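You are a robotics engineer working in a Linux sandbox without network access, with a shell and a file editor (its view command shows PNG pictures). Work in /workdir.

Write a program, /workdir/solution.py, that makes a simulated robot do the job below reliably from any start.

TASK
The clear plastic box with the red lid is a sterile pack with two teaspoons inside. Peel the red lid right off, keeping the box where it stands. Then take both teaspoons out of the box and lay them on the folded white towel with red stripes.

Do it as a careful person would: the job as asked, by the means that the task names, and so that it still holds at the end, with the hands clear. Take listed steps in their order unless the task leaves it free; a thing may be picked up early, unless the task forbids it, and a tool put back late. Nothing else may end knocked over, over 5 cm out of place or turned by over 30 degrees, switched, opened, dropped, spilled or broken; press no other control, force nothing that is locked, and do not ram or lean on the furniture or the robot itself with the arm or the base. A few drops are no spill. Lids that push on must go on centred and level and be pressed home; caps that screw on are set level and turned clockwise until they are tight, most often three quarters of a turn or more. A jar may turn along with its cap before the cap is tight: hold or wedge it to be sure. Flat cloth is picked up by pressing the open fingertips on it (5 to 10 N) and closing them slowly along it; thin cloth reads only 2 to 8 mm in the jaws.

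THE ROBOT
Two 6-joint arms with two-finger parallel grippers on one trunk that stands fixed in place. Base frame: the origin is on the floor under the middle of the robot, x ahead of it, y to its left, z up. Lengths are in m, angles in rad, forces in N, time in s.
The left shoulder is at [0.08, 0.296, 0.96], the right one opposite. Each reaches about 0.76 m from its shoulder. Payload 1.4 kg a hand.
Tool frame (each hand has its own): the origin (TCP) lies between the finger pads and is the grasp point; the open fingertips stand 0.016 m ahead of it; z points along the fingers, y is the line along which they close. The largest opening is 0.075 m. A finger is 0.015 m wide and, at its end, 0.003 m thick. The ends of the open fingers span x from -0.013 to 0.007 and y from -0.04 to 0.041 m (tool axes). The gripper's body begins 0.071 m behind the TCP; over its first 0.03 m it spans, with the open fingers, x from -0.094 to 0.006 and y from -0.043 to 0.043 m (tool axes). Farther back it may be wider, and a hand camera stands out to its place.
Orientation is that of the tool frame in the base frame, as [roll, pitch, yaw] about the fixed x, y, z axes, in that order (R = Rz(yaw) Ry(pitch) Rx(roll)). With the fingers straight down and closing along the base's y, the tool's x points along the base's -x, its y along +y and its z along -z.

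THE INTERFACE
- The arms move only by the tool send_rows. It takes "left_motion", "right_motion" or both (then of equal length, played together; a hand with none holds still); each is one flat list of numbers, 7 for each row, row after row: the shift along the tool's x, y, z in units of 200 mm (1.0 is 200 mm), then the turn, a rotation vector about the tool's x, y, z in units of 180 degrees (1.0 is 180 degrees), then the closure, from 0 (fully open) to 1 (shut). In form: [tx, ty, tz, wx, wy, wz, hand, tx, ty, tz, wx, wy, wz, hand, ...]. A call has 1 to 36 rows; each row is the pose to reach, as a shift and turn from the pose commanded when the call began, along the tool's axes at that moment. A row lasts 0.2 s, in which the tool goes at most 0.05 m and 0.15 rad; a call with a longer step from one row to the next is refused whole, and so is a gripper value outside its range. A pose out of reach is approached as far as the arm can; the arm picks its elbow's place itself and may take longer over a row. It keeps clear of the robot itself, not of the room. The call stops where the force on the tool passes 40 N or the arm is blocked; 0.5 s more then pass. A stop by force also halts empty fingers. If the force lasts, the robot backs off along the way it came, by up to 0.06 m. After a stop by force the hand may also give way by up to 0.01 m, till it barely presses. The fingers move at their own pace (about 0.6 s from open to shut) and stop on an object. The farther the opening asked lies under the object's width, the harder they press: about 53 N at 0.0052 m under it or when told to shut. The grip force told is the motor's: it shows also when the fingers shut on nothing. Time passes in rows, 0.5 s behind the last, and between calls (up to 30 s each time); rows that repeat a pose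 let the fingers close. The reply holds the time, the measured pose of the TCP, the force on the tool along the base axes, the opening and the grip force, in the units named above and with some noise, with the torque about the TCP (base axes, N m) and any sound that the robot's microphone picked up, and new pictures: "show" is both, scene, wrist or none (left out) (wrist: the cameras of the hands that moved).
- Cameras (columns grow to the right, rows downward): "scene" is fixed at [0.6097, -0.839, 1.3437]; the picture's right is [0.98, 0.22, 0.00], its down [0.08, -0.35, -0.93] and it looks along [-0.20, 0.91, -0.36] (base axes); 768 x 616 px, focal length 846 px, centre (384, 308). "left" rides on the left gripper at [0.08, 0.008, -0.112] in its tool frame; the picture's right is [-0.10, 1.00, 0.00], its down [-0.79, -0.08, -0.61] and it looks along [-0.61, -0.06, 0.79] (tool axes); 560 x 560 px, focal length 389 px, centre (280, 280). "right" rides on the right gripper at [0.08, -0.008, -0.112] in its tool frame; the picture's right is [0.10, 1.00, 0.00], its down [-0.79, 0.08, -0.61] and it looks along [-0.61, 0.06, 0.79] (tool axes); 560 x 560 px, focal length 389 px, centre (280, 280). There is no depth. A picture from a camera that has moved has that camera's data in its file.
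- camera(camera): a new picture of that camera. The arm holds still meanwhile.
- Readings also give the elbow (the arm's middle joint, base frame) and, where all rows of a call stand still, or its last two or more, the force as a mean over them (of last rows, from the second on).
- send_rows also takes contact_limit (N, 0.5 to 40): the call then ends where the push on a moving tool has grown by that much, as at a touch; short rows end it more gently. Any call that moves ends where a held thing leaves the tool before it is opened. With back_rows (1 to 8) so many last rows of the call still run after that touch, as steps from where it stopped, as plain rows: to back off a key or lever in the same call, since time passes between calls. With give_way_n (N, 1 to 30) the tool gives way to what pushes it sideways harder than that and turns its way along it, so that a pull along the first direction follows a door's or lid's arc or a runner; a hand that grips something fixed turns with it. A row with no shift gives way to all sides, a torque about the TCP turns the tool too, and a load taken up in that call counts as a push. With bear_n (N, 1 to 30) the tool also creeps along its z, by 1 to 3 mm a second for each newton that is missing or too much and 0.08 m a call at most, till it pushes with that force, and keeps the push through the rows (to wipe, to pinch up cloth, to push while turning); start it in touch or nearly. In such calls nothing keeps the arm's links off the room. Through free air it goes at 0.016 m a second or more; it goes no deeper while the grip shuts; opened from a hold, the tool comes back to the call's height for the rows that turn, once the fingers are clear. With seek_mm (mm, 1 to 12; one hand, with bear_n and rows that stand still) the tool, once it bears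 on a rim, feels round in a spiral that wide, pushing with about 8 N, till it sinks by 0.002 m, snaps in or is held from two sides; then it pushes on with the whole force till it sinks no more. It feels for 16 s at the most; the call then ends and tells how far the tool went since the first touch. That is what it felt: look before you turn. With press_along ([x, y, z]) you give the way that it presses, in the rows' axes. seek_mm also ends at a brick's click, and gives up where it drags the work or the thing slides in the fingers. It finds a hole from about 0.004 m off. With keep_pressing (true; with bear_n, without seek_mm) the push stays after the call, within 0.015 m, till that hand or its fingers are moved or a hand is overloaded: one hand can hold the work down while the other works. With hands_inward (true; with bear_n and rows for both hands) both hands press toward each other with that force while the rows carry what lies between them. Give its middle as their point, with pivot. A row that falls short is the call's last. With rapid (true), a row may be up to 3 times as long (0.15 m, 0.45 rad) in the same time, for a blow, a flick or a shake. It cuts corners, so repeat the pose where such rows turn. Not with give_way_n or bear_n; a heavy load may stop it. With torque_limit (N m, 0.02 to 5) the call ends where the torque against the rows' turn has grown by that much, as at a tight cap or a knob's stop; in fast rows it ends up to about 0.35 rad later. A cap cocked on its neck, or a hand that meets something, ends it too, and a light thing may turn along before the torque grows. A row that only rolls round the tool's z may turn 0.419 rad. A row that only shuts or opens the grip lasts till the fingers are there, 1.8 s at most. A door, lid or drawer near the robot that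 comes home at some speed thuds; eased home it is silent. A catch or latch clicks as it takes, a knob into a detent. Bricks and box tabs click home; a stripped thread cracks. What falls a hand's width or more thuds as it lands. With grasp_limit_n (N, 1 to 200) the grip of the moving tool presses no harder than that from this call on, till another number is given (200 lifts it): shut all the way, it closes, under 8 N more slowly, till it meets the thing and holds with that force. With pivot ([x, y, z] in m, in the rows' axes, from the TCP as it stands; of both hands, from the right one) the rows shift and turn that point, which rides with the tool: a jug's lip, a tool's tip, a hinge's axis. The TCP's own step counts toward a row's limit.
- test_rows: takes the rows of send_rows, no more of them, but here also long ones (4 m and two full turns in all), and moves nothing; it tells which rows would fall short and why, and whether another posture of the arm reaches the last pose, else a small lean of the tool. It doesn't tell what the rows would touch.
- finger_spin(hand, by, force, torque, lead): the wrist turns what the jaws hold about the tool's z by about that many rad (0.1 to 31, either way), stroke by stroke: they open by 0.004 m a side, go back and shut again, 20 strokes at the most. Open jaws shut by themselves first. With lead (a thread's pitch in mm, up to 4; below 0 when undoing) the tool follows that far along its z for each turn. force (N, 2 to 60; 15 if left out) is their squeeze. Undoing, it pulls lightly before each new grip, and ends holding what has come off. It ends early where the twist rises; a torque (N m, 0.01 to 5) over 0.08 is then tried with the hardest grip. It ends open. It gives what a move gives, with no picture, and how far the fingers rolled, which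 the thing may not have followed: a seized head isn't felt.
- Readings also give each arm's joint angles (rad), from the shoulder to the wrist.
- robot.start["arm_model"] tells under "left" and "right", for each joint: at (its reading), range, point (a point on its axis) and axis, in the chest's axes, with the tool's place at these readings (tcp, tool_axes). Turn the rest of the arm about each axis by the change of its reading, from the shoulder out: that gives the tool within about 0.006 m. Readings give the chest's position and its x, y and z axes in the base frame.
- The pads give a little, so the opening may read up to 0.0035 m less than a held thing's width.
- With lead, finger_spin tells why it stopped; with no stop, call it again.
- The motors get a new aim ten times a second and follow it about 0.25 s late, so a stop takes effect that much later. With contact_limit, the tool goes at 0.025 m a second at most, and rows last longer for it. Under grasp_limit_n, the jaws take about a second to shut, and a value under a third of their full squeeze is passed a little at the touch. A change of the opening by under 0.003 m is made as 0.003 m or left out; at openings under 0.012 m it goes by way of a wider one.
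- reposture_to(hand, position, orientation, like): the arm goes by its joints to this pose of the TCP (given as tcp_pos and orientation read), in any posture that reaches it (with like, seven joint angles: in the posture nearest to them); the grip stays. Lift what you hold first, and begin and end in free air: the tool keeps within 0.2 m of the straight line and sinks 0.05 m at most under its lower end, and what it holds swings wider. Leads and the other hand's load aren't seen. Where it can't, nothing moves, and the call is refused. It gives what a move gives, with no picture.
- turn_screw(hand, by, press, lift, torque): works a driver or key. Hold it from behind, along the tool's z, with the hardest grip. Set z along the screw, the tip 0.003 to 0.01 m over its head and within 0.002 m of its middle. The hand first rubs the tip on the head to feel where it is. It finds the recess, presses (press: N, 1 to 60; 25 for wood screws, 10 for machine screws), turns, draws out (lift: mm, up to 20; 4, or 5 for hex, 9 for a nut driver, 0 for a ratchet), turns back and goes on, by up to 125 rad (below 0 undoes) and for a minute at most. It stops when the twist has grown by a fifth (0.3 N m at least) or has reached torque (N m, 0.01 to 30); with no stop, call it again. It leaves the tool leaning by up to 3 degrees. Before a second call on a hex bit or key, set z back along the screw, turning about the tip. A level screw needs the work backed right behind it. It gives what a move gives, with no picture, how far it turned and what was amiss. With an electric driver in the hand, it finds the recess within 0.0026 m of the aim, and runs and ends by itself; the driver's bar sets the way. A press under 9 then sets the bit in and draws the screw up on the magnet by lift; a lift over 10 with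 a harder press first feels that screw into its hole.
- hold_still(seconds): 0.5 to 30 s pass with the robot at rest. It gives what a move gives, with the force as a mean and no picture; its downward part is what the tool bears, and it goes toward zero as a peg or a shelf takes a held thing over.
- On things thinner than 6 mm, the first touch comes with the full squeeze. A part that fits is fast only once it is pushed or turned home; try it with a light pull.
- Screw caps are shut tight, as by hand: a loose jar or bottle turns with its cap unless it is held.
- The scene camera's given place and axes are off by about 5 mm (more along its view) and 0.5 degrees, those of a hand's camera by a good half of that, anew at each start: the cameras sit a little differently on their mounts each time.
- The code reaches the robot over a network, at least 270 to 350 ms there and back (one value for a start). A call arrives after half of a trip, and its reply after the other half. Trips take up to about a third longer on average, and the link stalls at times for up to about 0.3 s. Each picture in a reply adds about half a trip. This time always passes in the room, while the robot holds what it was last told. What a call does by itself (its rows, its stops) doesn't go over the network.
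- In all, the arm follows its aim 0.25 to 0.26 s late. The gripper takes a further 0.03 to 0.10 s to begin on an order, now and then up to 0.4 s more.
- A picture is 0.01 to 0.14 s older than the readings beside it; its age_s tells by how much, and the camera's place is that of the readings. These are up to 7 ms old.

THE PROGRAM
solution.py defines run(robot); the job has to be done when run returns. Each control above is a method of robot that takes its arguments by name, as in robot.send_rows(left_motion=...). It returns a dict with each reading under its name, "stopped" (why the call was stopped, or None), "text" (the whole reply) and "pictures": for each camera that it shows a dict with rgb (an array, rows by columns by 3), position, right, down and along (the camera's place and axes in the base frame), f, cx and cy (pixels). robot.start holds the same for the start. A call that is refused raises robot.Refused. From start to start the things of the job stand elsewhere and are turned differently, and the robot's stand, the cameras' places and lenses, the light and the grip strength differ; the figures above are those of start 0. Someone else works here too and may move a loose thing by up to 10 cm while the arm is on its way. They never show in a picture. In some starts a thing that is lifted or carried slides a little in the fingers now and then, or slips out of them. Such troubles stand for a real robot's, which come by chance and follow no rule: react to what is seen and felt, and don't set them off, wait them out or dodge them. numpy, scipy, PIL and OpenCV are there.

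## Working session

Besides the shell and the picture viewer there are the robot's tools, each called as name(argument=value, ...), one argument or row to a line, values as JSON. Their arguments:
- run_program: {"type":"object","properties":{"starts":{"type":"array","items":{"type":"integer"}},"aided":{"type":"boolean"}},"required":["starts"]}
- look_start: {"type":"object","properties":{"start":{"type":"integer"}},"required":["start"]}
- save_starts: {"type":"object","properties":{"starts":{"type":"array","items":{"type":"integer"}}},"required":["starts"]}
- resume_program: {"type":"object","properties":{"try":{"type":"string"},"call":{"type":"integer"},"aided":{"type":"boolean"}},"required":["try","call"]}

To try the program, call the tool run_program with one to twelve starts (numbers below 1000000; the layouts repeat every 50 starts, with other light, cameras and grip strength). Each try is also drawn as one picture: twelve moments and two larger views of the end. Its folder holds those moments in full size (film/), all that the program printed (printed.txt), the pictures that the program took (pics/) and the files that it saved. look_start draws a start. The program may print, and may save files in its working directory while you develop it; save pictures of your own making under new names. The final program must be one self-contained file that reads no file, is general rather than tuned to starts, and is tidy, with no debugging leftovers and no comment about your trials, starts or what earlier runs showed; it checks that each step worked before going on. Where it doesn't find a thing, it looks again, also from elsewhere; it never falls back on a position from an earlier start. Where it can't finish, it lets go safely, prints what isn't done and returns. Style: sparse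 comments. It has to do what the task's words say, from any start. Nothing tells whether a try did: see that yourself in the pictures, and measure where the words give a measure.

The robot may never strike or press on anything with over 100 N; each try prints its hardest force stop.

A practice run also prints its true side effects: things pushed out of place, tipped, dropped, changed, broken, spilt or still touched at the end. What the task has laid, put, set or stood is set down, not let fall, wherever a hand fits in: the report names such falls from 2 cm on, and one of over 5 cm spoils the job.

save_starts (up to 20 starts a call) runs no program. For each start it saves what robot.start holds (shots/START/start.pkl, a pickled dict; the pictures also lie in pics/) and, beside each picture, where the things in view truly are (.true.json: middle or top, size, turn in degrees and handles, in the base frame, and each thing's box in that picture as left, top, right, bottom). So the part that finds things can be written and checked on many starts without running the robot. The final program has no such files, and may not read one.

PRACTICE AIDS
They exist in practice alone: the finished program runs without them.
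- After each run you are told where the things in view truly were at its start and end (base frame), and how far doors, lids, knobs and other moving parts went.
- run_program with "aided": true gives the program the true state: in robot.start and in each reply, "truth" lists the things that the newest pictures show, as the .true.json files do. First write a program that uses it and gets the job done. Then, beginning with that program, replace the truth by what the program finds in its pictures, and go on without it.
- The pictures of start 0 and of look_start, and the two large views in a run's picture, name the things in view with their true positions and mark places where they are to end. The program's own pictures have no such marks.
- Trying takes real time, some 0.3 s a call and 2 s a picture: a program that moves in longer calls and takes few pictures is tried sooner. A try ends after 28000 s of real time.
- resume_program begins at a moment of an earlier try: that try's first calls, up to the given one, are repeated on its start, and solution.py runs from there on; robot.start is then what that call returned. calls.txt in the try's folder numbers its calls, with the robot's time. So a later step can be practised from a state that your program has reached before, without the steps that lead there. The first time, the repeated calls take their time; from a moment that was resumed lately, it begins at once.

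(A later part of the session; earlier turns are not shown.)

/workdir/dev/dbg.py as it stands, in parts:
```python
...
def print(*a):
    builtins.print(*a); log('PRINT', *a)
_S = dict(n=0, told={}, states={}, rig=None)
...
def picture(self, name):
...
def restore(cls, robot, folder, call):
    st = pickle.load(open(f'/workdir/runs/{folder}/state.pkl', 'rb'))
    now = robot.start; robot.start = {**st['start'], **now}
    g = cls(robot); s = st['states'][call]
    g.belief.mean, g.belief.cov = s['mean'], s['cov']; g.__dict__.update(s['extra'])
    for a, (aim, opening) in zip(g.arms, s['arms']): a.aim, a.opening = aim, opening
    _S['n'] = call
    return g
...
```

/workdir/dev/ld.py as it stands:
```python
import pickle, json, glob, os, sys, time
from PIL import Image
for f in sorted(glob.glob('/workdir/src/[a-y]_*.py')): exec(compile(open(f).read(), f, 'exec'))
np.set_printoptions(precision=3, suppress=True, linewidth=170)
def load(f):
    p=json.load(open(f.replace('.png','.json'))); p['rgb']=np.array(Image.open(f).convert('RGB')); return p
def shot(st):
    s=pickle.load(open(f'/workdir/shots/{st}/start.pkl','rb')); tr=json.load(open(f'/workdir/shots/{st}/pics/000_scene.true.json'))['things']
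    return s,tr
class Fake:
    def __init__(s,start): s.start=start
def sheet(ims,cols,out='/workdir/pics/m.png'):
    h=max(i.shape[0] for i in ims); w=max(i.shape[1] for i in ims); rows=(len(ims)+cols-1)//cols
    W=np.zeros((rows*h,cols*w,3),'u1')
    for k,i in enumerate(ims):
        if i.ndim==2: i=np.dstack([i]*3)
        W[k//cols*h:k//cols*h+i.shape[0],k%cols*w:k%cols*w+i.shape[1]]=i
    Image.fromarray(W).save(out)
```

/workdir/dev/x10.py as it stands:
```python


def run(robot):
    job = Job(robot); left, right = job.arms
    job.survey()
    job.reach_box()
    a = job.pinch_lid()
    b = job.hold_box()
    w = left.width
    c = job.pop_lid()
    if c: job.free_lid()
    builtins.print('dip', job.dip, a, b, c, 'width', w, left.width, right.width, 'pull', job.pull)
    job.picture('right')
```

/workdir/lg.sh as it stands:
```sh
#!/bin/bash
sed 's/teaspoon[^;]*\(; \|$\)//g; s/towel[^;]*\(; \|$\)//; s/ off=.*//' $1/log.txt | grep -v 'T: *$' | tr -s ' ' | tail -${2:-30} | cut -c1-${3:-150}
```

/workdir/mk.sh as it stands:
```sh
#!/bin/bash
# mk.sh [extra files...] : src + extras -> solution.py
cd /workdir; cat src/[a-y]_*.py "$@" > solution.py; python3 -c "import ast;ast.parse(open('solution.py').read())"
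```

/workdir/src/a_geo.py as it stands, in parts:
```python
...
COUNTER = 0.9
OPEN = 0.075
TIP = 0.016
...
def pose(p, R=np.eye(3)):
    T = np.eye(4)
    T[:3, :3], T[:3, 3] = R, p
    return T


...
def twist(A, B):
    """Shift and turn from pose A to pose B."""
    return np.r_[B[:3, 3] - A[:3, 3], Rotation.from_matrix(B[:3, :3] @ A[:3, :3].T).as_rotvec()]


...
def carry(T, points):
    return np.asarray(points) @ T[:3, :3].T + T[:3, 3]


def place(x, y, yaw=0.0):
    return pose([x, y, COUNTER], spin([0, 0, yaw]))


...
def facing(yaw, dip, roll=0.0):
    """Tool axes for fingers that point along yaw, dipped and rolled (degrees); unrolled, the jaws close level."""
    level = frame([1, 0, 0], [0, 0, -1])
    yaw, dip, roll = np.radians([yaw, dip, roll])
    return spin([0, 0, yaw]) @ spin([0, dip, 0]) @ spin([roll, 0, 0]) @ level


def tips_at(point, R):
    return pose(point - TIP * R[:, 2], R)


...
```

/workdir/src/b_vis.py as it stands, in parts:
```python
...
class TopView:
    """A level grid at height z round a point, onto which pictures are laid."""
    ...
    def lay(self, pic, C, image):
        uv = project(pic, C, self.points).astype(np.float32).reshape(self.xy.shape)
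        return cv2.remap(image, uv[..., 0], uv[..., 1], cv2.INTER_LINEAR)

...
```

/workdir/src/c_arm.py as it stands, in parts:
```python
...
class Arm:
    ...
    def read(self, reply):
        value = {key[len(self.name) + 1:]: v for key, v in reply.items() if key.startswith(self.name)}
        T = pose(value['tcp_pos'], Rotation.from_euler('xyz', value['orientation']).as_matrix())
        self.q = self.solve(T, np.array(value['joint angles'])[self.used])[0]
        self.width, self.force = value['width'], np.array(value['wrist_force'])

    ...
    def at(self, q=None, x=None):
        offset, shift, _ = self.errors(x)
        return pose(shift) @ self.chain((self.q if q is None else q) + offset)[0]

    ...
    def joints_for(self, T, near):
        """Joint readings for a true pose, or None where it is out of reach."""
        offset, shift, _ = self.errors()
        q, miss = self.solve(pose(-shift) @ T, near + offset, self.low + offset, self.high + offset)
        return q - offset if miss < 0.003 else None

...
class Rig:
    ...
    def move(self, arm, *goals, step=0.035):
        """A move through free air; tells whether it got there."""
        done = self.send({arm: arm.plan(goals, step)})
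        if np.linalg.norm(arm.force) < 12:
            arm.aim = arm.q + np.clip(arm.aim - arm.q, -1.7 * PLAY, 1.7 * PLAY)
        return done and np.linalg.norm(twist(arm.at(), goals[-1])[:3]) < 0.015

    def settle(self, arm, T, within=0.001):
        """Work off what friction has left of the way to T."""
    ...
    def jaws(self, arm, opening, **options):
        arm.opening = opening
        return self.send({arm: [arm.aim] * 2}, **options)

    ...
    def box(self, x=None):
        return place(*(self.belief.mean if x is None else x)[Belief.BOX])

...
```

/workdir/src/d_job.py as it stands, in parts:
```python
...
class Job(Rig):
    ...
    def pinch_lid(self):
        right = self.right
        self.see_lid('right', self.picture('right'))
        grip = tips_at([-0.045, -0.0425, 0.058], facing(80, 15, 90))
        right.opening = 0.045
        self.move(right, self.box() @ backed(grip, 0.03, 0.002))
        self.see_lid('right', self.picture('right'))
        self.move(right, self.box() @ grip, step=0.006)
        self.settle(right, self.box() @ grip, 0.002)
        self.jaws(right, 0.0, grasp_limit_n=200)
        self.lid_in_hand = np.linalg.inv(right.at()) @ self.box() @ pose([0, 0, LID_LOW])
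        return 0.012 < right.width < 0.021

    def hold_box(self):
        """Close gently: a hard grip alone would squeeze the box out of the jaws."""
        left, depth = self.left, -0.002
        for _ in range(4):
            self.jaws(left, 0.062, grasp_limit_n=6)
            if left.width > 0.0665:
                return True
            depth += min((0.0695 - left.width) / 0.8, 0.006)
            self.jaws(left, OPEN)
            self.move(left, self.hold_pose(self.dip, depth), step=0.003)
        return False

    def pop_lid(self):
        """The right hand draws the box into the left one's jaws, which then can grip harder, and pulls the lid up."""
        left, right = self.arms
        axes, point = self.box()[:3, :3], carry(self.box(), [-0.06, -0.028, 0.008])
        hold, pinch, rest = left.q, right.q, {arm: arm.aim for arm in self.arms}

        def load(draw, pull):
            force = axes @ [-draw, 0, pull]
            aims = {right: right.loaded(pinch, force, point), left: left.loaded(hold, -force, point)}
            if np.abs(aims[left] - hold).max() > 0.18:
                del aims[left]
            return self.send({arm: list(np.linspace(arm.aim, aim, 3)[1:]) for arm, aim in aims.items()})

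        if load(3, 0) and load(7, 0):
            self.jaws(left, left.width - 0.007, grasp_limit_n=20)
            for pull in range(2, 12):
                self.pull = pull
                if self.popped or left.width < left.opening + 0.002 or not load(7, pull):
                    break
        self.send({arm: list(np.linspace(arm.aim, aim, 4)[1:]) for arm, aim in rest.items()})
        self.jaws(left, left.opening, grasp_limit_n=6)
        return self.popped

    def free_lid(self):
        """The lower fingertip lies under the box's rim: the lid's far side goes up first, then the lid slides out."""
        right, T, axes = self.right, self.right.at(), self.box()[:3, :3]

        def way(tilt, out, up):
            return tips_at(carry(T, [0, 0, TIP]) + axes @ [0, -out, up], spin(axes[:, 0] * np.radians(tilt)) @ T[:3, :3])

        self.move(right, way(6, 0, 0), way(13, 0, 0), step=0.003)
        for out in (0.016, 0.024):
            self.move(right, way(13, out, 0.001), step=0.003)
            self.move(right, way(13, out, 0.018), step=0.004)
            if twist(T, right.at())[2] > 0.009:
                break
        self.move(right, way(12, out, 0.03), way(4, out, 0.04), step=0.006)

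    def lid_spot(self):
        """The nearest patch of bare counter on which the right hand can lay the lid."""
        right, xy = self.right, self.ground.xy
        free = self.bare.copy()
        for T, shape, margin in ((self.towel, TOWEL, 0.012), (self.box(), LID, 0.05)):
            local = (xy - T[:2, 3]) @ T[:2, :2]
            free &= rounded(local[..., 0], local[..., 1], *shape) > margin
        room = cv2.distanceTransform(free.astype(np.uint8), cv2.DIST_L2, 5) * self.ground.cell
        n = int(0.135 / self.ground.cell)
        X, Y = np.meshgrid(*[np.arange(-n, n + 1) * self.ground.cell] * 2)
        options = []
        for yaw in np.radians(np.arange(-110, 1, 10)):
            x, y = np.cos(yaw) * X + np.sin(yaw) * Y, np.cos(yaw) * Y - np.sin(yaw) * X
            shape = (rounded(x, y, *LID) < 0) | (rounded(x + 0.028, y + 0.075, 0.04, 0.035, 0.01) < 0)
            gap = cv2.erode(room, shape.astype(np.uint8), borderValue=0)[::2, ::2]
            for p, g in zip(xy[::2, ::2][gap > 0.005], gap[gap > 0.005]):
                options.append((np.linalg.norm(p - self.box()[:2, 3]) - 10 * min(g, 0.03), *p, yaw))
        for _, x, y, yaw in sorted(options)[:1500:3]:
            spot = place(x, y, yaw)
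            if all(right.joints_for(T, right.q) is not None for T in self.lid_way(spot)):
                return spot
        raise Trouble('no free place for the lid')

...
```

View /workdir/runs/032_start1/film.png

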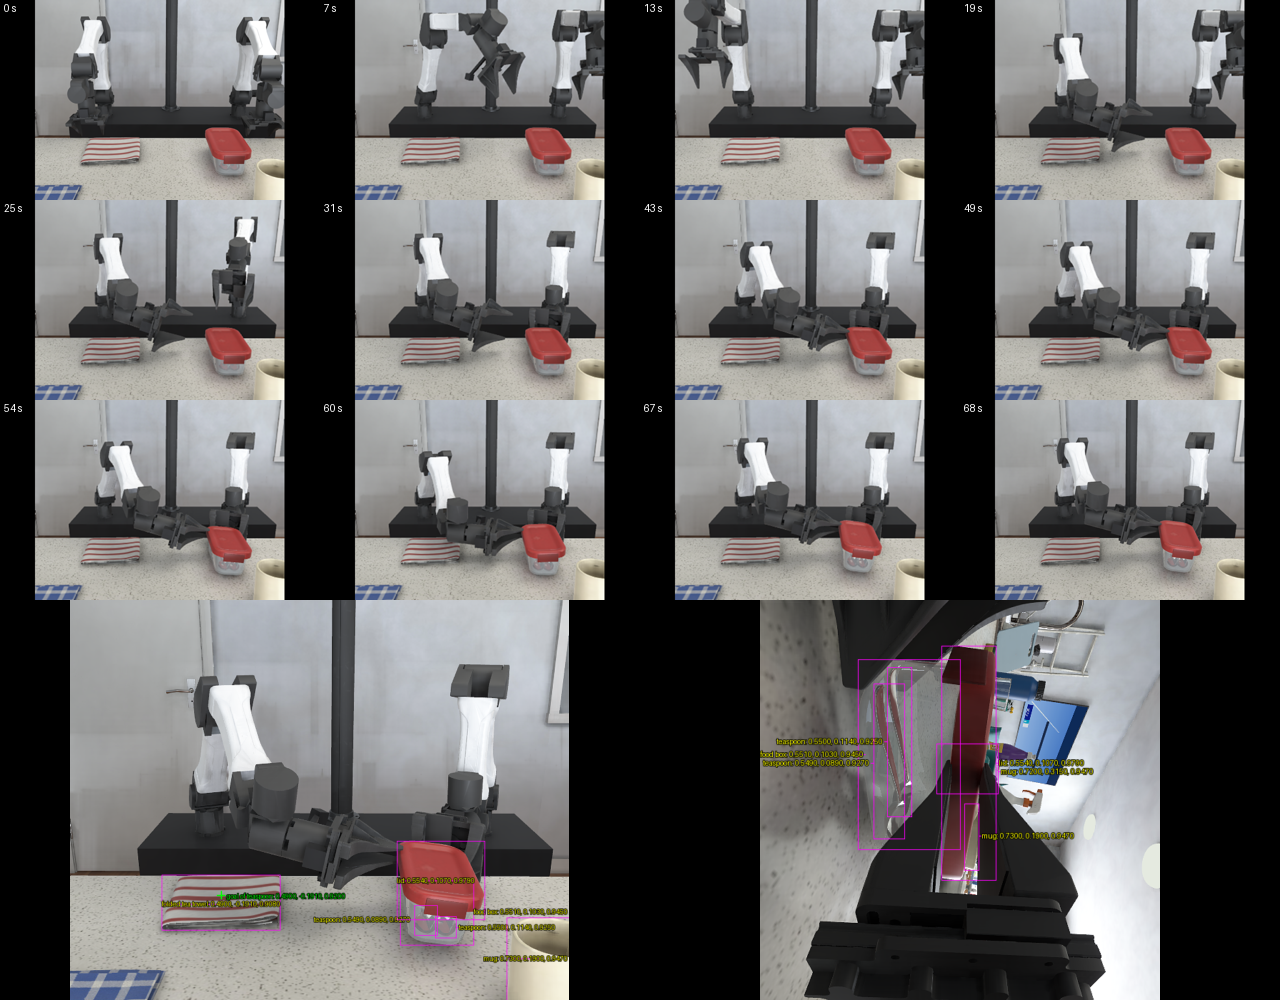

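```bash
cd /workdir && tail -4 runs/031_start12/calls.txt | cut -c1-100; cat > dev/x11.py <<'EOF'


def tb(job):
    t = [t for t in _S['truth'] if t['name'] == 'food box']
    return (np.array(t[0]['centre']), t[0]['yaw'], t[0]['tilt']) if t else None

def run(robot):
    job = restore(Job, robot, '031_start12', 57); left, right = job.arms
    B = job.box(); R = facing(88, 8, 90)
    job.move(left, B @ pose((-0.14, 0.08, 0.15), facing(0, 60)))
    right.opening = 0.0
    job.move(right, B @ pose((-0.03, -0.14, 0.13), facing(70, 30, 70)), B @ tips_at([0, -0.07, 0.065], R))
    shift = 0
    for z in (0.058, 0.054, 0.050, 0.046, 0.042, 0.036):
        T = B @ tips_at([0, -0.056 + shift, z], R)
        job.move(right, T, step=0.01); job.settle(right, T)
        job.picture('right'); y0 = tb(job)[0][1]
        for k in range(3):
            job.move(right, B @ tips_at([0, -0.040 + shift + 0.003 * k, z], R), step=0.003)
            job.picture('right')
            tip = carry(np.linalg.inv(B) @ right.at(), [0, 0, TIP]); c, yaw, tilt = tb(job)
            builtins.print(f'z {tip[2]*1000:.1f} tip y {tip[1]*1000:.1f} box {(c[1]-0.13)*1000:.0f} rel {(tip[1]-c[1]+0.13)*1000:.1f} yaw {yaw} tilt {tilt}')
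            if c[1] - y0 > 0.0015: break
        shift = c[1] - 0.13
        job.move(right, B @ tips_at([0, -0.056 + shift, z], R), step=0.01)
EOF
./mk.sh dev/x11.py dev/dbg.py
```

```text
54 86.3 s camera
55 87.8 s send_rows
56 88.1 s camera
57 88.6 s camera
```

resume_program(
  try="031_start12",
  call=57,
  aided=true,
)

```text
start 12: the program ran to its end; ended at 168 s after 66 calls; force stops 0; side effects: none; picture: runs/033_start12/film.png
truly, at the start (base frame, m): food box middle [0.55, 0.13, 0.93], turned 0.0 degrees; teaspoon middle [0.55, 0.142, 0.912], turned 1.0 degrees; folded tea towel middle [0.518, -0.156, 0.908], turned 175.0 degrees; teaspoon middle [0.55, 0.118, 0.911], turned 1.0 degrees; lid middle [0.55, 0.13, 0.959], turned 0.0 degrees; cutlery drawer middle [0.623, 0.406, 0.726], slid to 0.0 (shut 0.0, open 0.42); mug middle [0.72, 0.315, 0.947], turned -150.0 degrees; crockery cupboard door middle [0.427, -0.182, 0.475], turned to 0.0 degrees (shut 0.0, open 100.0)
truly, at the end (base frame, m): food box middle [0.554, 0.148, 0.93], turned -2.0 degrees; teaspoon middle [0.554, 0.161, 0.911], turned -1.0 degrees; folded tea towel middle [0.518, -0.156, 0.908], turned 175.0 degrees; teaspoon middle [0.554, 0.136, 0.911], turned 0.0 degrees; mug middle [0.73, 0.19, 0.947], turned 160.0 degrees; mug middle [0.72, 0.315, 0.947], turned -150.0 degrees; dish cloth middle [0.835, -0.035, 0.906], its own corners [[0.742, -0.178, 0.903], [0.748, -0.178, 0.909], [0.78, 0.122, 0.909], [0.777, 0.121, 0.903]], 52% lying open; cutlery drawer middle [0.623, 0.406, 0.726], slid to 0.0 (shut 0.0, open 0.42)
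truly, parts that move: cutlery drawer slides from 0 (shut) to 420 (open) mm: 0 at the start, 0 to 0 on the way, 0 at the end; crockery cupboard door turns from 0 (shut) to 100 (open) degrees: 0 at the start, 0 to 0 on the way, 0 at the end
z 60.0 tip y -41.9 box 2 rel -43.9 yaw -1.0 tilt 0
z 59.9 tip y -39.0 box 4 rel -43.0 yaw -1.0 tilt 0
z 55.6 tip y -37.6 box 6 rel -43.6 yaw -2.0 tilt 0
z 51.0 tip y -33.1 box 6 rel -39.1 yaw -2.0 tilt 0
z 50.7 tip y -32.1 box 7 rel -39.1 yaw -2.0 tilt 0
z 51.4 tip y -27.5 box 12 rel -39.5 yaw -2.0 tilt 0
z 50.7 tip y -29.2 box 12 rel -41.2 yaw -2.0 tilt 0
z 45.5 tip y -26.3 box 12 rel -38.3 yaw -2.0 tilt 0
z 45.7 tip y -23.5 box 15 rel -38.5 yaw -2.0 tilt 0
z 39.8 tip y -24.2 box 15 rel -39.2 yaw -2.0 tilt 0
z 40.2 tip y -22.2 box 16 rel -38.2 yaw -2.0 tilt 0
z 41.0 tip y -19.6 box 18 rel -37.6 yaw -2.0 tilt 0
```

```bash
cd /workdir && python3 - <<'EOF'
s=open('src/d_job.py').read()
a=s.index('        self.move(right, way(6, 0, 0)'); b=s.index('    def lid_spot')
new='''        self.move(right, way(6, 0, 0.001), way(12, 0, 0.002), way(19, 0, 0.003), step=0.003)
        for out in (0.014, 0.022):
            self.move(right, way(19, out, 0.004), step=0.003)
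            self.move(right, way(19, out, 0.02), step=0.004)
            if twist(T, right.at())[2] > 0.011:
                break
        self.move(right, way(17, out, 0.03), way(8, out, 0.04), step=0.006)

'''
s=s[:a]+new+s[b:]
s=s.replace("[-0.045, -0.0425, 0.058]","[-0.045, -0.043, 0.058]")
open('src/d_job.py','w').write(s)
EOF
python3 - <<'EOF'
import sys; sys.path.insert(0,'/workdir/dev')
exec(open('/workdir/dev/ld.py').read())
s,tr=shot(0); job=Job(Fake(s)); r=job.right
for x in (0.4,0.45,0.5,0.55,0.6,0.65):
    row=[]
    for y in (-0.02,0.03,0.08,0.13,0.18,0.23,0.28):
        B=place(x,y); q=r.joints_for(B@pose((-0.12,-0.12,0.16),facing(42,48)),r.q)
        q=r.q if q is None else q
        ok=[]
        for d in range(15,-10,-1):
            q2=r.joints_for(B@tips_at([-0.045,-0.043,0.062],facing(80,d,90)),q)
            if q2 is not None: ok.append(d); q=q2
        row.append(f'{max(ok)}..{min(ok)}' if ok else '-')
    print(x,row)
EOF
./mk.sh dev/x10.py dev/dbg.py
```

```text
0.4 ['15..-1', '15..-2', '15..-3', '15..-5', '15..-8', '15..-9', '15..-9']
0.45 ['15..-2', '15..-4', '15..-6', '15..-8', '15..-9', '15..-9', '15..-9']
0.5 ['15..-4', '15..-6', '15..-8', '15..-9', '15..-9', '15..-9', '15..-9']
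0.55 ['15..-6', '15..-9', '15..-9', '15..-9', '15..-9', '15..-9', '15..-9']
0.6 ['15..-8', '15..-9', '15..-9', '15..-9', '15..-9', '15..-9', '-']
0.65 ['15..-8', '15..-9', '15..-9', '15..-9', '1..-1', '-', '-']
```

run_program(
  starts=[1,8,7,10],
  aided=true,
)

```text
start 1: the program ran to its end; ended at 65 s after 42 calls; force stops 0; side effects: food box is still touched; food box/cap is still touched; picture: runs/034_start1/film.png
truly, at the start (base frame, m): food box middle [0.55, 0.13, 0.93], turned 0.0 degrees; teaspoon middle [0.55, 0.142, 0.912], turned 1.0 degrees; folded tea towel middle [0.49, -0.191, 0.908], turned -176.0 degrees; teaspoon middle [0.55, 0.118, 0.911], turned 1.0 degrees; lid middle [0.55, 0.13, 0.959], turned 0.0 degrees; cutlery drawer middle [0.623, 0.406, 0.726], slid to 0.0 (shut 0.0, open 0.42); crockery cupboard door middle [0.427, -0.182, 0.475], turned to 0.0 degrees (shut 0.0, open 100.0)
truly, at the end (base frame, m): food box middle [0.554, 0.13, 0.932], turned 2.0 degrees; teaspoon middle [0.554, 0.143, 0.913], turned 2.0 degrees; folded tea towel middle [0.486, -0.205, 0.908], turned -177.0 degrees; teaspoon middle [0.554, 0.118, 0.913], turned 3.0 degrees; lid middle [0.552, 0.114, 0.98], turned -1.0 degrees; mug middle [0.73, 0.19, 0.947], turned 160.0 degrees; mug middle [0.72, 0.315, 0.947], turned -150.0 degrees; dish cloth middle [0.835, -0.035, 0.906], its own corners [[0.742, -0.178, 0.903], [0.748, -0.178, 0.909], [0.78, 0.122, 0.909], [0.777, 0.121, 0.903]], 52% lying open; side plate middle [0.77, 0.485, 0.91], turned -90.0 degrees
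truly, parts that move: cutlery drawer slides from 0 (shut) to 420 (open) mm: 0 at the start, 0 to 0 on the way, 0 at the end; crockery cupboard door turns from 0 (shut) to 100 (open) degrees: 0 at the start, 0 to 0 on the way, 0 at the end
dip 4 True True True width 0.069 0.066 0.016 pull 6

start 8: the program ran to its end; ended at 60 s after 42 calls; force stops 0; side effects: food box/cap is still touched; picture: runs/034_start8/film.png
truly, at the start (base frame, m): food box middle [0.5, 0.13, 0.93], turned 0.0 degrees; teaspoon middle [0.5, 0.142, 0.912], turned 1.0 degrees; folded tea towel middle [0.454, -0.058, 0.908], turned -78.0 degrees; teaspoon middle [0.5, 0.118, 0.911], turned 1.0 degrees; lid middle [0.5, 0.13, 0.959], turned 0.0 degrees; cutlery drawer middle [0.573, 0.406, 0.726], slid to 0.0 (shut 0.0, open 0.42)
truly, at the end (base frame, m): food box middle [0.52, 0.127, 0.93], turned 7.0 degrees; teaspoon middle [0.518, 0.14, 0.911], turned 8.0 degrees; folded tea towel middle [0.453, -0.065, 0.908], turned -78.0 degrees; teaspoon middle [0.522, 0.115, 0.912], turned 9.0 degrees; lid middle [0.5, 0.119, 0.995], turned 0.0 degrees; mug middle [0.68, 0.19, 0.947], turned 160.0 degrees; mug middle [0.67, 0.315, 0.947], turned -150.0 degrees; dish cloth middle [0.785, -0.035, 0.906], its own corners [[0.692, -0.178, 0.903], [0.698, -0.178, 0.909], [0.73, 0.122, 0.909], [0.727, 0.121, 0.903]], 52% lying open; side plate middle [0.72, 0.485, 0.91], turned -90.0 degrees
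truly, parts that move: cutlery drawer slides from 0 (shut) to 420 (open) mm: 0 at the start, 0 to 0 on the way, 0 at the end
dip 4 True True True width 0.0688 0.0624 0.0156 pull 7

start 7: the program ran to its end; ended at 65 s after 41 calls; force stops 0; side effects: food box is still touched; food box/cap is still touched; picture: runs/034_start7/film.png
truly, at the start (base frame, m): food box middle [0.5, 0.08, 0.93], turned 0.0 degrees; teaspoon middle [0.5, 0.092, 0.912], turned 1.0 degrees; folded tea towel middle [0.444, -0.088, 0.908], turned 82.0 degrees; teaspoon middle [0.5, 0.068, 0.911], turned 1.0 degrees; lid middle [0.5, 0.08, 0.959], turned 0.0 degrees; cutlery drawer middle [0.573, 0.356, 0.726], slid to 0.0 (shut 0.0, open 0.42); mug middle [0.68, 0.14, 0.947], turned 160.0 degrees; crockery cupboard door middle [0.377, -0.232, 0.475], turned to 0.0 degrees (shut 0.0, open 100.0)
truly, at the end (base frame, m): food box middle [0.504, 0.081, 0.933], turned 1.0 degrees; teaspoon middle [0.503, 0.093, 0.913], turned 2.0 degrees; folded tea towel middle [0.447, -0.094, 0.908], turned 82.0 degrees; teaspoon middle [0.504, 0.068, 0.914], turned 2.0 degrees; lid middle [0.503, 0.067, 0.983], turned -1.0 degrees; mug middle [0.68, 0.14, 0.947], turned 160.0 degrees; mug middle [0.67, 0.265, 0.947], turned -150.0 degrees; dish cloth middle [0.785, -0.085, 0.906], its own corners [[0.692, -0.228, 0.903], [0.698, -0.228, 0.909], [0.73, 0.072, 0.909], [0.727, 0.071, 0.903]], 52% lying open; side plate middle [0.72, 0.435, 0.91], turned -90.0 degrees
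truly, parts that move: cutlery drawer slides from 0 (shut) to 420 (open) mm: 0 at the start, 0 to 0 on the way, 0 at the end; crockery cupboard door turns from 0 (shut) to 100 (open) degrees: 0 at the start, 0 to 0 on the way, 0 at the end
dip 4 True True True width 0.0694 0.067 0.0163 pull 6

start 10: the program ran to its end; ended at 68 s after 46 calls; force stops 0; side effects: food box is still touched; food box/cap is still touched; picture: runs/034_start10/film.png
truly, at the start (base frame, m): food box middle [0.55, 0.13, 0.93], turned 0.0 degrees; teaspoon middle [0.55, 0.142, 0.912], turned 1.0 degrees; folded tea towel middle [0.597, -0.061, 0.908], turned -2.0 degrees; teaspoon middle [0.55, 0.118, 0.911], turned 1.0 degrees; lid middle [0.55, 0.13, 0.959], turned 0.0 degrees; cutlery drawer middle [0.623, 0.406, 0.726], slid to 0.0 (shut 0.0, open 0.42); cutlery tray middle [0.64, 0.49, 0.733], turned -90.0 degrees; mug middle [0.72, 0.315, 0.947], turned -150.0 degrees; crockery cupboard door middle [0.427, -0.182, 0.475], turned to 0.0 degrees (shut 0.0, open 100.0)
truly, at the end (base frame, m): food box middle [0.551, 0.126, 0.934], turned -1.0 degrees; teaspoon middle [0.551, 0.136, 0.913], turned -1.0 degrees; folded tea towel middle [0.597, -0.061, 0.908], turned -2.0 degrees; teaspoon middle [0.551, 0.111, 0.916], turned 0.0 degrees; lid middle [0.55, 0.109, 1.004], turned -2.0 degrees; mug middle [0.73, 0.19, 0.947], turned 160.0 degrees; mug middle [0.72, 0.315, 0.947], turned -150.0 degrees; dish cloth middle [0.835, -0.035, 0.906], its own corners [[0.742, -0.178, 0.903], [0.748, -0.178, 0.909], [0.78, 0.122, 0.909], [0.777, 0.121, 0.903]], 52% lying open
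truly, parts that move: cutlery drawer slides from 0 (shut) to 420 (open) mm: 0 at the start, 0 to 0 on the way, 0 at the end; crockery cupboard door turns from 0 (shut) to 100 (open) degrees: 0 at the start, 0 to 0 on the way, 0 at the end
dip 4 True True True width 0.0677 0.066 0.0158 pull 8
```

```bash
cd /workdir && for s in 1 8 7 10; do echo == $s; ./lg.sh runs/034_start$s 200 130 | grep -A16 'pop_lid/jaws L.*g=[5-9] ' | head -17; done
```

```text
== 1
#37 [54.2] pop_lid/jaws L tip=[-49.3 4.4 7.4] dip=3 lead=[ 1.4 3.2 -2.9] F=[-2.9 0.7 -0.7] w=68.4 g=7 
 T: lid [0.551, 0.13, 0.963] y-1 t3
#38 [56.6] free_lid/move R tip=[-40.5 -42.1 90.9] dip=-6 lead=[ -3.4 1.2 -24.8] F=[-4.7 -1.8 5.7] w=16.0 g=51 
 T: box [0.553, 0.132, 0.934] y2 t6; lid [0.554, 0.129, 1.004] y-1 t14
#39 [59.7] free_lid/move R tip=[-45.3 -48.4 90.5] dip=-6 lead=[ -0.5 -11.2 -29.3] F=[4.8 4.7 6.8] w=16.0 g=51 
 T: lid [0.546, 0.127, 1.005] y1 t14
#40 [61.4] free_lid/move R tip=[-45.8 -57.6 84.4] dip=-4 lead=[ 0.3 -1.9 0.2] F=[2.9 4.5 5.2] w=16.0 g=51 
 T: lid [0.546, 0.117, 0.994] y0 t13
#41 [64.0] free_lid/move R tip=[-42.7 -60. 79.5] dip=7 lead=[-1.6 5. 30.4] F=[-0.2 1.3 -1.1] w=16.0 g=51 
 T: box [0.554, 0.13, 0.932] y2 t2; lid [0.552, 0.114, 0.98] y-1 t2
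== 8
#37 [51.8] pop_lid/jaws L tip=[-49.2 3.9 5.9] dip=4 lead=[ 1. 1.8 -0.2] F=[-1.3 0.4 -0.2] w=68.4 g=8 
#38 [54.1] free_lid/move R tip=[-40.3 -41.9 90. ] dip=-6 lead=[ -2.7 2.8 -21.9] F=[-3.4 -2. 7.4] w=15.6 g=57 
 T: box [0.509, 0.129, 0.93] y2 t0; lid [0.504, 0.13, 1.0] y-1 t10
#39 [55.5] free_lid/move R tip=[-40.2 -43.7 91.5] dip=-6 lead=[0. 0. 0.] F=[0. 0.9 0. ] w=15.6 g=57 stopped in row 2 (left hand): 
 T: box [0.52, 0.127, 0.93] y7 t0; lid [0.502, 0.131, 1.0] y0 t10
#40 [57.3] free_lid/move R tip=[-45.5 -53.2 85.7] dip=-5 lead=[ 0.2 -4.3 0.4] F=[ 4.5 3.8 -0.8] w=15.6 g=57 
 T: lid [0.496, 0.123, 0.992] y1 t9
#41 [59.3] free_lid/move R tip=[-44.5 -55.1 98.3] dip=7 lead=[ 0.8 1.8 12.9] F=[-0.8 0.5 -2.4] w=15.6 g=56 
 T: lid [0.5, 0.119, 0.995] y0 t3
== 7
#36 [54.7] pop_lid/jaws L tip=[-49.4 4.5 7.2] dip=3 lead=[ 0.7 0.9 -3.1] F=[-1.7 0.6 0.7] w=69.0 g=8 
#37 [57.3] free_lid/move R tip=[-40.2 -42.1 86.5] dip=-6 lead=[ -2.2 1.8 -21.9] F=[-2.8 -1.4 8.6] w=16.3 g=56 
 T: box [0.503, 0.083, 0.933] y2 t5; lid [0.503, 0.078, 1.003] y-1 t18
#38 [60.2] free_lid/move R tip=[-42.1 -53.9 84.7] dip=-6 lead=[ -3.5 -4.8 -24. ] F=[-0.8 1.3 9.7] w=16.3 g=54 
 T: lid [0.498, 0.07, 1.002] y1 t18
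#39 [61.7] free_lid/move R tip=[-42.4 -57. 78.4] dip=-4 lead=[-3. -1.6 3.6] F=[0.2 1.2 7.4] w=16.3 g=55 
 T: box [0.503, 0.083, 0.933] y1 t5; lid [0.499, 0.067, 0.992] y1 t16
#40 [64.1] free_lid/move R tip=[-41.5 -55.7 80.7] dip=7 lead=[-1.6 1.1 26.3] F=[ 2.1 1.9 -1.9] w=16.3 g=55 
 T: box [0.504, 0.081, 0.933] y1 t3; lid [0.503, 0.067, 0.983] y-1 t5
== 10
#39 [55.7] pop_lid/jaws L tip=[-51.1 1.9 6.6] dip=4 lead=[ 1.5 2.5 -3.4] F=[-2.1 1.4 1.5] w=66.3 g=7 
#40 [57.7] free_lid/move R tip=[-43.1 -39.8 69.8] dip=-5 lead=[-1.7 2.7 -0. ] F=[-3.9 -2.2 1.5] w=15.9 g=52 
 T: box [0.552, 0.13, 0.934] y-1 t5; lid [0.552, 0.13, 0.976] y-2 t10
#41 [59.8] free_lid/move R tip=[-42.9 -47.1 71.8] dip=-5 lead=[-3.6 -8.9 2.6] F=[ 6.6 5.1 -1.1] w=15.9 g=52 
 T: box [0.551, 0.126, 0.936] y-1 t6; lid [0.55, 0.126, 0.979] y-2 t10
#42 [61.8] free_lid/move R tip=[-46.2 -59.5 82.8] dip=-5 lead=[-0.4 3.7 5.9] F=[ 3.7 2.1 -2.4] w=15.9 g=52 
 T: box [0.551, 0.125, 0.934] y-2 t6; lid [0.547, 0.113, 0.99] y-1 t10
#43 [63.8] free_lid/move R tip=[-46. -64.9 77.3] dip=-6 lead=[ 1.1 1.3 -12.2] F=[-2. -0.7 3.4] w=15.8 g=52 
 T: lid [0.545, 0.109, 0.987] y-1 t11
#44 [65.4] free_lid/move R tip=[-47. -64.4 80.3] dip=-5 lead=[-0.2 4.4 8.2] F=[ 4.1 0.1 -3.1] w=15.8 g=52 
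 T: box [0.551, 0.126, 0.934] y-1 t6; lid [0.546, 0.109, 0.987] y-1 t10
#45 [67.8] free_lid/move R tip=[-45.1 -63.2 106.4] dip=6 lead=[-0.2 3.8 7.7] F=[ 4. 0.9 -3.5] w=15.8 g=52 
 T: lid [0.55, 0.109, 1.004] y-2 t2
```

```bash
cd /workdir && python3 - <<'EOF'
s=open('src/d_job.py').read()
a=s.index('        self.move(right, way(6, 0, 0.001)'); b=s.index('    def lid_spot')
new='''        self.move(right, way(6, 0, 0), way(12, 0, 0), step=0.003)
        for k in range(1, 6):
            self.move(right, way(12 + 1.5 * k, 0.0015 * k, 0.006 * k), step=0.003)
        self.move(right, way(10, 0.008, 0.04), step=0.006)

'''
s=s[:a]+new+s[b:]
s=s.replace("        self.jaws(left, left.opening, grasp_limit_n=6)\n","        self.jaws(left, OPEN)\n")
open('src/d_job.py','w').write(s)
EOF
./mk.sh dev/x10.py dev/dbg.py
```

```text
(no output)
```

run_program(
  starts=[1,8,7,10],
  aided=true,
)

```text
start 1: the program ran to its end; ended at 65 s after 44 calls; force stops 0; side effects: food box/cap is still touched; picture: runs/035_start1/film.png
truly, at the start (base frame, m): food box middle [0.55, 0.13, 0.93], turned 0.0 degrees; teaspoon middle [0.55, 0.142, 0.912], turned 1.0 degrees; folded tea towel middle [0.49, -0.191, 0.908], turned -176.0 degrees; teaspoon middle [0.55, 0.118, 0.911], turned 1.0 degrees; lid middle [0.55, 0.13, 0.959], turned 0.0 degrees; cutlery drawer middle [0.623, 0.406, 0.726], slid to 0.0 (shut 0.0, open 0.42); crockery cupboard door middle [0.427, -0.182, 0.475], turned to 0.0 degrees (shut 0.0, open 100.0)
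truly, at the end (base frame, m): food box middle [0.546, 0.131, 0.93], turned -2.0 degrees; teaspoon middle [0.547, 0.143, 0.911], turned -2.0 degrees; folded tea towel middle [0.49, -0.191, 0.908], turned -176.0 degrees; teaspoon middle [0.546, 0.118, 0.911], turned -1.0 degrees; lid middle [0.547, 0.128, 0.999], turned 0.0 degrees; mug middle [0.73, 0.19, 0.947], turned 160.0 degrees; mug middle [0.72, 0.315, 0.947], turned -150.0 degrees; dish cloth middle [0.835, -0.035, 0.906], its own corners [[0.742, -0.178, 0.903], [0.748, -0.178, 0.909], [0.78, 0.122, 0.909], [0.777, 0.121, 0.903]], 52% lying open; side plate middle [0.77, 0.485, 0.91], turned -90.0 degrees
truly, parts that move: cutlery drawer slides from 0 (shut) to 420 (open) mm: 0 at the start, 0 to 0 on the way, 0 at the end; crockery cupboard door turns from 0 (shut) to 100 (open) degrees: 0 at the start, 0 to 0 on the way, 0 at the end
dip 4 True True True width 0.068 0.075 0.0156 pull 6

start 8: the program ran to its end; ended at 63 s after 45 calls; force stops 0; side effects: food box/cap is still touched; picture: runs/035_start8/film.png
truly, at the start (base frame, m): food box middle [0.5, 0.13, 0.93], turned 0.0 degrees; teaspoon middle [0.5, 0.142, 0.912], turned 1.0 degrees; folded tea towel middle [0.454, -0.058, 0.908], turned -78.0 degrees; teaspoon middle [0.5, 0.118, 0.911], turned 1.0 degrees; lid middle [0.5, 0.13, 0.959], turned 0.0 degrees; cutlery drawer middle [0.573, 0.406, 0.726], slid to 0.0 (shut 0.0, open 0.42)
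truly, at the end (base frame, m): food box middle [0.497, 0.134, 0.93], turned -1.0 degrees; teaspoon middle [0.497, 0.146, 0.911], turned 0.0 degrees; folded tea towel middle [0.454, -0.058, 0.908], turned -78.0 degrees; teaspoon middle [0.497, 0.121, 0.911], turned 0.0 degrees; lid middle [0.497, 0.128, 1.006], turned 0.0 degrees; mug middle [0.68, 0.19, 0.947], turned 160.0 degrees; mug middle [0.67, 0.315, 0.947], turned -150.0 degrees; dish cloth middle [0.785, -0.035, 0.906], its own corners [[0.692, -0.178, 0.903], [0.698, -0.178, 0.909], [0.73, 0.122, 0.909], [0.727, 0.121, 0.903]], 52% lying open; side plate middle [0.72, 0.485, 0.91], turned -90.0 degrees
truly, parts that move: cutlery drawer slides from 0 (shut) to 420 (open) mm: 0 at the start, 0 to 0 on the way, 0 at the end
dip 4 True True True width 0.0676 0.0752 0.0156 pull 7

start 7: the program ran to its end; ended at 69 s after 46 calls; force stops 0; side effects: food box/cap is still touched; picture: runs/035_start7/film.png
truly, at the start (base frame, m): food box middle [0.5, 0.08, 0.93], turned 0.0 degrees; teaspoon middle [0.5, 0.092, 0.912], turned 1.0 degrees; folded tea towel middle [0.444, -0.088, 0.908], turned 82.0 degrees; teaspoon middle [0.5, 0.068, 0.911], turned 1.0 degrees; lid middle [0.5, 0.08, 0.959], turned 0.0 degrees; cutlery drawer middle [0.573, 0.356, 0.726], slid to 0.0 (shut 0.0, open 0.42); mug middle [0.68, 0.14, 0.947], turned 160.0 degrees; crockery cupboard door middle [0.377, -0.232, 0.475], turned to 0.0 degrees (shut 0.0, open 100.0)
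truly, at the end (base frame, m): food box middle [0.497, 0.081, 0.93], turned -2.0 degrees; teaspoon middle [0.497, 0.093, 0.911], turned -1.0 degrees; folded tea towel middle [0.444, -0.088, 0.908], turned 82.0 degrees; teaspoon middle [0.497, 0.068, 0.911], turned 0.0 degrees; lid middle [0.501, 0.072, 1.004], turned -1.0 degrees; mug middle [0.68, 0.14, 0.947], turned 160.0 degrees; mug middle [0.67, 0.265, 0.947], turned -150.0 degrees; dish cloth middle [0.785, -0.085, 0.906], its own corners [[0.692, -0.228, 0.903], [0.698, -0.228, 0.909], [0.73, 0.072, 0.909], [0.727, 0.071, 0.903]], 52% lying open; side plate middle [0.72, 0.435, 0.91], turned -90.0 degrees
truly, parts that move: cutlery drawer slides from 0 (shut) to 420 (open) mm: 0 at the start, 0 to 0 on the way, 0 at the end; crockery cupboard door turns from 0 (shut) to 100 (open) degrees: 0 at the start, 0 to 0 on the way, 0 at the end
dip 4 True True True width 0.0697 0.0751 0.0163 pull 6

start 10: the program ran to its end; ended at 66 s after 45 calls; force stops 0; side effects: food box/cap is still touched; picture: runs/035_start10/film.png
truly, at the start (base frame, m): food box middle [0.55, 0.13, 0.93], turned 0.0 degrees; teaspoon middle [0.55, 0.142, 0.912], turned 1.0 degrees; folded tea towel middle [0.597, -0.061, 0.908], turned -2.0 degrees; teaspoon middle [0.55, 0.118, 0.911], turned 1.0 degrees; lid middle [0.55, 0.13, 0.959], turned 0.0 degrees; cutlery drawer middle [0.623, 0.406, 0.726], slid to 0.0 (shut 0.0, open 0.42); cutlery tray middle [0.64, 0.49, 0.733], turned -90.0 degrees; mug middle [0.72, 0.315, 0.947], turned -150.0 degrees; crockery cupboard door middle [0.427, -0.182, 0.475], turned to 0.0 degrees (shut 0.0, open 100.0)
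truly, at the end (base frame, m): food box middle [0.547, 0.132, 0.93], turned -1.0 degrees; teaspoon middle [0.548, 0.144, 0.911], turned -1.0 degrees; folded tea towel middle [0.597, -0.061, 0.908], turned -2.0 degrees; teaspoon middle [0.547, 0.119, 0.911], turned 0.0 degrees; lid middle [0.552, 0.125, 1.006], turned -2.0 degrees; mug middle [0.73, 0.19, 0.947], turned 160.0 degrees; mug middle [0.72, 0.315, 0.947], turned -150.0 degrees; dish cloth middle [0.835, -0.035, 0.906], its own corners [[0.742, -0.178, 0.903], [0.748, -0.178, 0.909], [0.78, 0.122, 0.909], [0.777, 0.121, 0.903]], 52% lying open; side plate middle [0.77, 0.485, 0.91], turned -90.0 degrees
truly, parts that move: cutlery drawer slides from 0 (shut) to 420 (open) mm: 0 at the start, 0 to 0 on the way, 0 at the end; crockery cupboard door turns from 0 (shut) to 100 (open) degrees: 0 at the start, 0 to 0 on the way, 0 at the end
dip 4 True True True width 0.0684 0.075 0.0157 pull 7
```

```bash
cd /workdir && for s in 1 8 7 10; do echo == $s; ./lg.sh runs/035_start$s 200 130 | grep -A22 'heard: pop' | cut -d' ' -f1,4-| sed 's/ F=.*w=/ w=/' | head -23; done
```

```text
== 1

 [0.55, 0.13, 0.934] y0 t4; lid [0.548, 0.132, 0.965] y-1 t3
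#35 L tip=[-50.5 4.5 6.6] dip=4 lead=[ 1.3 -0. -2.7] w=67.2 g=18 
#35 R tip=[-43.9 -40.6 65.7] dip=14 lead=[ 0.3 0.4 -8.6] w=16.2 g=51 
 [0.55, 0.13, 0.932] y0 t3; lid [0.551, 0.132, 0.964] y-1 t4
#36 L tip=[-50.4 4.4 6.8] dip=3 lead=[ 1.2 0.1 -2.8] w=75.0 g=0 
 [0.551, 0.132, 0.963] y-1 t4
#37 R tip=[-42.6 -42. 62.5] dip=2 lead=[-2.3 -0.9 -3.6] w=15.8 g=51 
 [0.55, 0.133, 0.931] y-1 t0; lid [0.551, 0.133, 0.965] y-1 t4
#38 R tip=[-44.7 -40.5 67.7] dip=1 lead=[-3.2 -0.3 6.8] w=15.8 g=51 
 [0.549, 0.132, 0.933] y-1 t2; lid [0.55, 0.132, 0.97] y-1 t5
#39 R tip=[-44.4 -42.9 73.1] dip=-1 lead=[-0.4 -2.9 -2.4] w=15.6 g=51 
 [0.547, 0.132, 0.935] y-1 t5; lid [0.548, 0.132, 0.977] y-1 t6
#40 R tip=[-44.5 -45.1 78.1] dip=-2 lead=[ 1.1 -1.7 3.9] w=15.6 g=51 
 [0.546, 0.131, 0.93] y-2 t0; lid [0.548, 0.13, 0.982] y-1 t8
#41 R tip=[-44.2 -46.1 86.9] dip=-4 lead=[ 1.5 -1.8 4.5] w=15.6 g=51 
 [0.548, 0.128, 0.993] y0 t9
#42 R tip=[-44.7 -46.8 94.4] dip=-5 lead=[ 2. -2.7 0.1] w=15.6 g=51 
 [0.547, 0.128, 1.001] y0 t11
#43 R tip=[-45.1 -48.1 101.7] dip=4 lead=[ 4.3 -1.8 10.7] w=15.6 g=51 
 [0.547, 0.128, 0.999] y0 t3
== 8

 [0.5, 0.131, 0.934] y0 t3; lid [0.499, 0.133, 0.966] y0 t3
#36 L tip=[-50.7 3.9 5.6] dip=4 lead=[ 2.5 2.1 -0.2] w=67.2 g=17 
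#36 R tip=[-44.9 -40.1 66.2] dip=14 lead=[ 1.1 -0.3 -9.7] w=16.0 g=57 
 [0.5, 0.131, 0.933] y0 t3; lid [0.5, 0.133, 0.964] y-1 t4
#37 L tip=[-50.1 4.8 5.9] dip=4 lead=[ 2. 1.3 -0.5] w=75.2 g=0 
 [0.5, 0.131, 0.932] y0 t3; lid [0.5, 0.133, 0.963] y-1 t4
#38 R tip=[-44.7 -40.4 63.6] dip=2 lead=[-1.3 -2.2 -3.4] w=16.0 g=57 
 [0.499, 0.134, 0.931] y-1 t1; lid [0.499, 0.134, 0.967] y-1 t5
#39 R tip=[-45.1 -41.5 65.9] dip=1 lead=[-0.9 -2.5 0.1] w=16.0 g=57 
 [0.498, 0.133, 0.932] y-1 t2; lid [0.498, 0.133, 0.969] y-1 t7
#40 R tip=[-45.9 -42.6 78.7] dip=-1 lead=[ 1.7 -2. 7. ] w=16.0 g=57 
 [0.497, 0.134, 0.93] y-1 t0; lid [0.496, 0.133, 0.984] y0 t8
#41 R tip=[-47.5 -44.2 84.3] dip=-2 lead=[ 1.5 -2.7 -6.1] w=16.0 g=57 
 [0.494, 0.131, 0.992] y0 t10
#42 R tip=[-45.4 -45.6 91.5] dip=-4 lead=[ 4.5 -1.4 -1.5] w=16.0 g=57 
 [0.496, 0.129, 1.0] y0 t11
#43 R tip=[-45.2 -47.2 98.4] dip=-6 lead=[ 2.2 -2.3 -6.9] w=16.0 g=57 
 [0.496, 0.127, 1.008] y0 t13
#44 R tip=[-45.3 -47.4 104.3] dip=4 lead=[ 3.7 -1.8 8.3] w=15.6 g=57 
 [0.497, 0.128, 1.006] y0 t3
== 7

 [0.5, 0.08, 0.932] y0 t1; lid [0.499, 0.08, 0.963] y0 t1
#37 L tip=[-49.9 3.5 7.6] dip=3 lead=[ 1.2 1.8 -3.5] w=69.4 g=17 
#37 R tip=[-44.1 -43.3 62. ] dip=14 lead=[-3. -0.4 -5.2] w=16.7 g=55 
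 [0.5, 0.08, 0.962] y0 t1
#38 L tip=[-49.7 3.9 7.7] dip=3 lead=[ 0.9 1.4 -3.6] w=75.1 g=0 
 [0.5, 0.08, 0.962] y0 t2
#39 R tip=[-43.2 -43.3 61.5] dip=3 lead=[-2.8 -1.7 -4.6] w=16.7 g=55 
 [0.5, 0.081, 0.93] y-1 t0; lid [0.5, 0.08, 0.97] y-1 t10
#40 R tip=[-43.7 -44.8 63.3] dip=1 lead=[-2.4 -1.7 -0.5] w=16.7 g=55 
 [0.499, 0.081, 0.931] y0 t1; lid [0.499, 0.079, 0.972] y0 t11
#41 R tip=[-44.8 -46.1 73.4] dip=-1 lead=[-1.4 -2. 3.5] w=16.7 g=55 
 [0.497, 0.081, 0.93] y-2 t0; lid [0.498, 0.077, 0.983] y0 t13
#42 R tip=[-45. -47. 79.8] dip=-2 lead=[ 1.6 -1.5 -0.7] w=16.3 g=55 
 [0.497, 0.076, 0.991] y0 t14
#43 R tip=[-43.9 -49.5 85.3] dip=-4 lead=[ 0.8 -1.1 -3.5] w=16.3 g=55 
 [0.498, 0.074, 0.998] y0 t16
#44 R tip=[-42.8 -50.9 91.9] dip=-5 lead=[ 1.8 -0.6 -0.6] w=16.3 g=55 
 [0.499, 0.072, 1.005] y0 t17
#45 R tip=[-43.4 -49.9 99.4] dip=4 lead=[-0.2 1. 8.5] w=16.3 g=55 
 [0.501, 0.072, 1.004] y-1 t7
== 10

 [0.551, 0.129, 0.934] y-1 t5; lid [0.55, 0.132, 0.966] y-1 t3
#36 L tip=[-49.5 2.2 6.1] dip=3 lead=[-0.2 2.2 -3.5] w=66.9 g=19 
#36 R tip=[-43.8 -40.9 66.9] dip=14 lead=[ -0.3 0.5 -10.6] w=16.1 g=52 
 [0.551, 0.129, 0.933] y-1 t4; lid [0.551, 0.131, 0.964] y-2 t5
#37 L tip=[-49.4 2.7 6.1] dip=3 lead=[-0.3 1.8 -3.5] w=75.0 g=0 
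#38 R tip=[-42.3 -41.7 64.3] dip=2 lead=[-2.5 -1.7 -4.1] w=15.8 g=52 
 [0.55, 0.132, 0.931] y-2 t1; lid [0.551, 0.132, 0.967] y-2 t5
#39 R tip=[-44. -43.1 68.5] dip=1 lead=[-0.9 -1.8 7.3] w=15.8 g=52 
 [0.548, 0.131, 0.933] y-1 t3; lid [0.548, 0.131, 0.971] y-1 t6
#40 R tip=[-43.7 -44. 78.2] dip=-1 lead=[-1.2 -2.3 3.3] w=15.8 g=51 
 [0.547, 0.132, 0.93] y-1 t0; lid [0.548, 0.13, 0.982] y-1 t7
#41 R tip=[-43.2 -44.7 85.4] dip=-3 lead=[ 0.4 -2.9 -7.1] w=15.8 g=52 
 [0.548, 0.129, 0.992] y-1 t9
#42 R tip=[-43.9 -46.3 90.8] dip=-4 lead=[-0.8 -2.9 -6.6] w=15.8 g=52 
 [0.547, 0.128, 0.998] y-1 t10
#43 R tip=[-43.1 -49.2 94.3] dip=-6 lead=[-0.3 -1.4 -4. ] w=15.7 g=52 
 [0.548, 0.125, 1.002] y-1 t12
#44 R tip=[-42. -47.3 104.9] dip=3 lead=[-1.6 0.5 8.8] w=15.7 g=52 
 [0.552, 0.125, 1.006] y-2 t2
```

```bash
cd /workdir && cat > dev/s1.py <<'EOF'
exec(open('/workdir/dev/ld.py').read())
ims=[]
for run in ['031_start0','031_start6','031_start10','031_start12','031_start2','031_start4']:
    st=pickle.load(open(f'runs/{run}/state.pkl','rb'))
    for p in st['pics'][-3:-1]:
        v=TopView(p['box'][:2,3]+[0.01,0],(0.105,0.07),COUNTER+0.012,0.0007)
        im=v.lay(p['pic'],p['C'],p['pic']['rgb'])
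        ims.append(np.ascontiguousarray(im.transpose(1,0,2)[::-1,::-1]))
sheet(ims,6)
st=pickle.load(open(f'runs/031_start0/state.pkl','rb'))
sheet([p['pic']['rgb'] for p in st['pics'][-3:-1]],2,'/workdir/pics/m2.png')
EOF
python3 dev/s1.py
```

```text
(no output)
```

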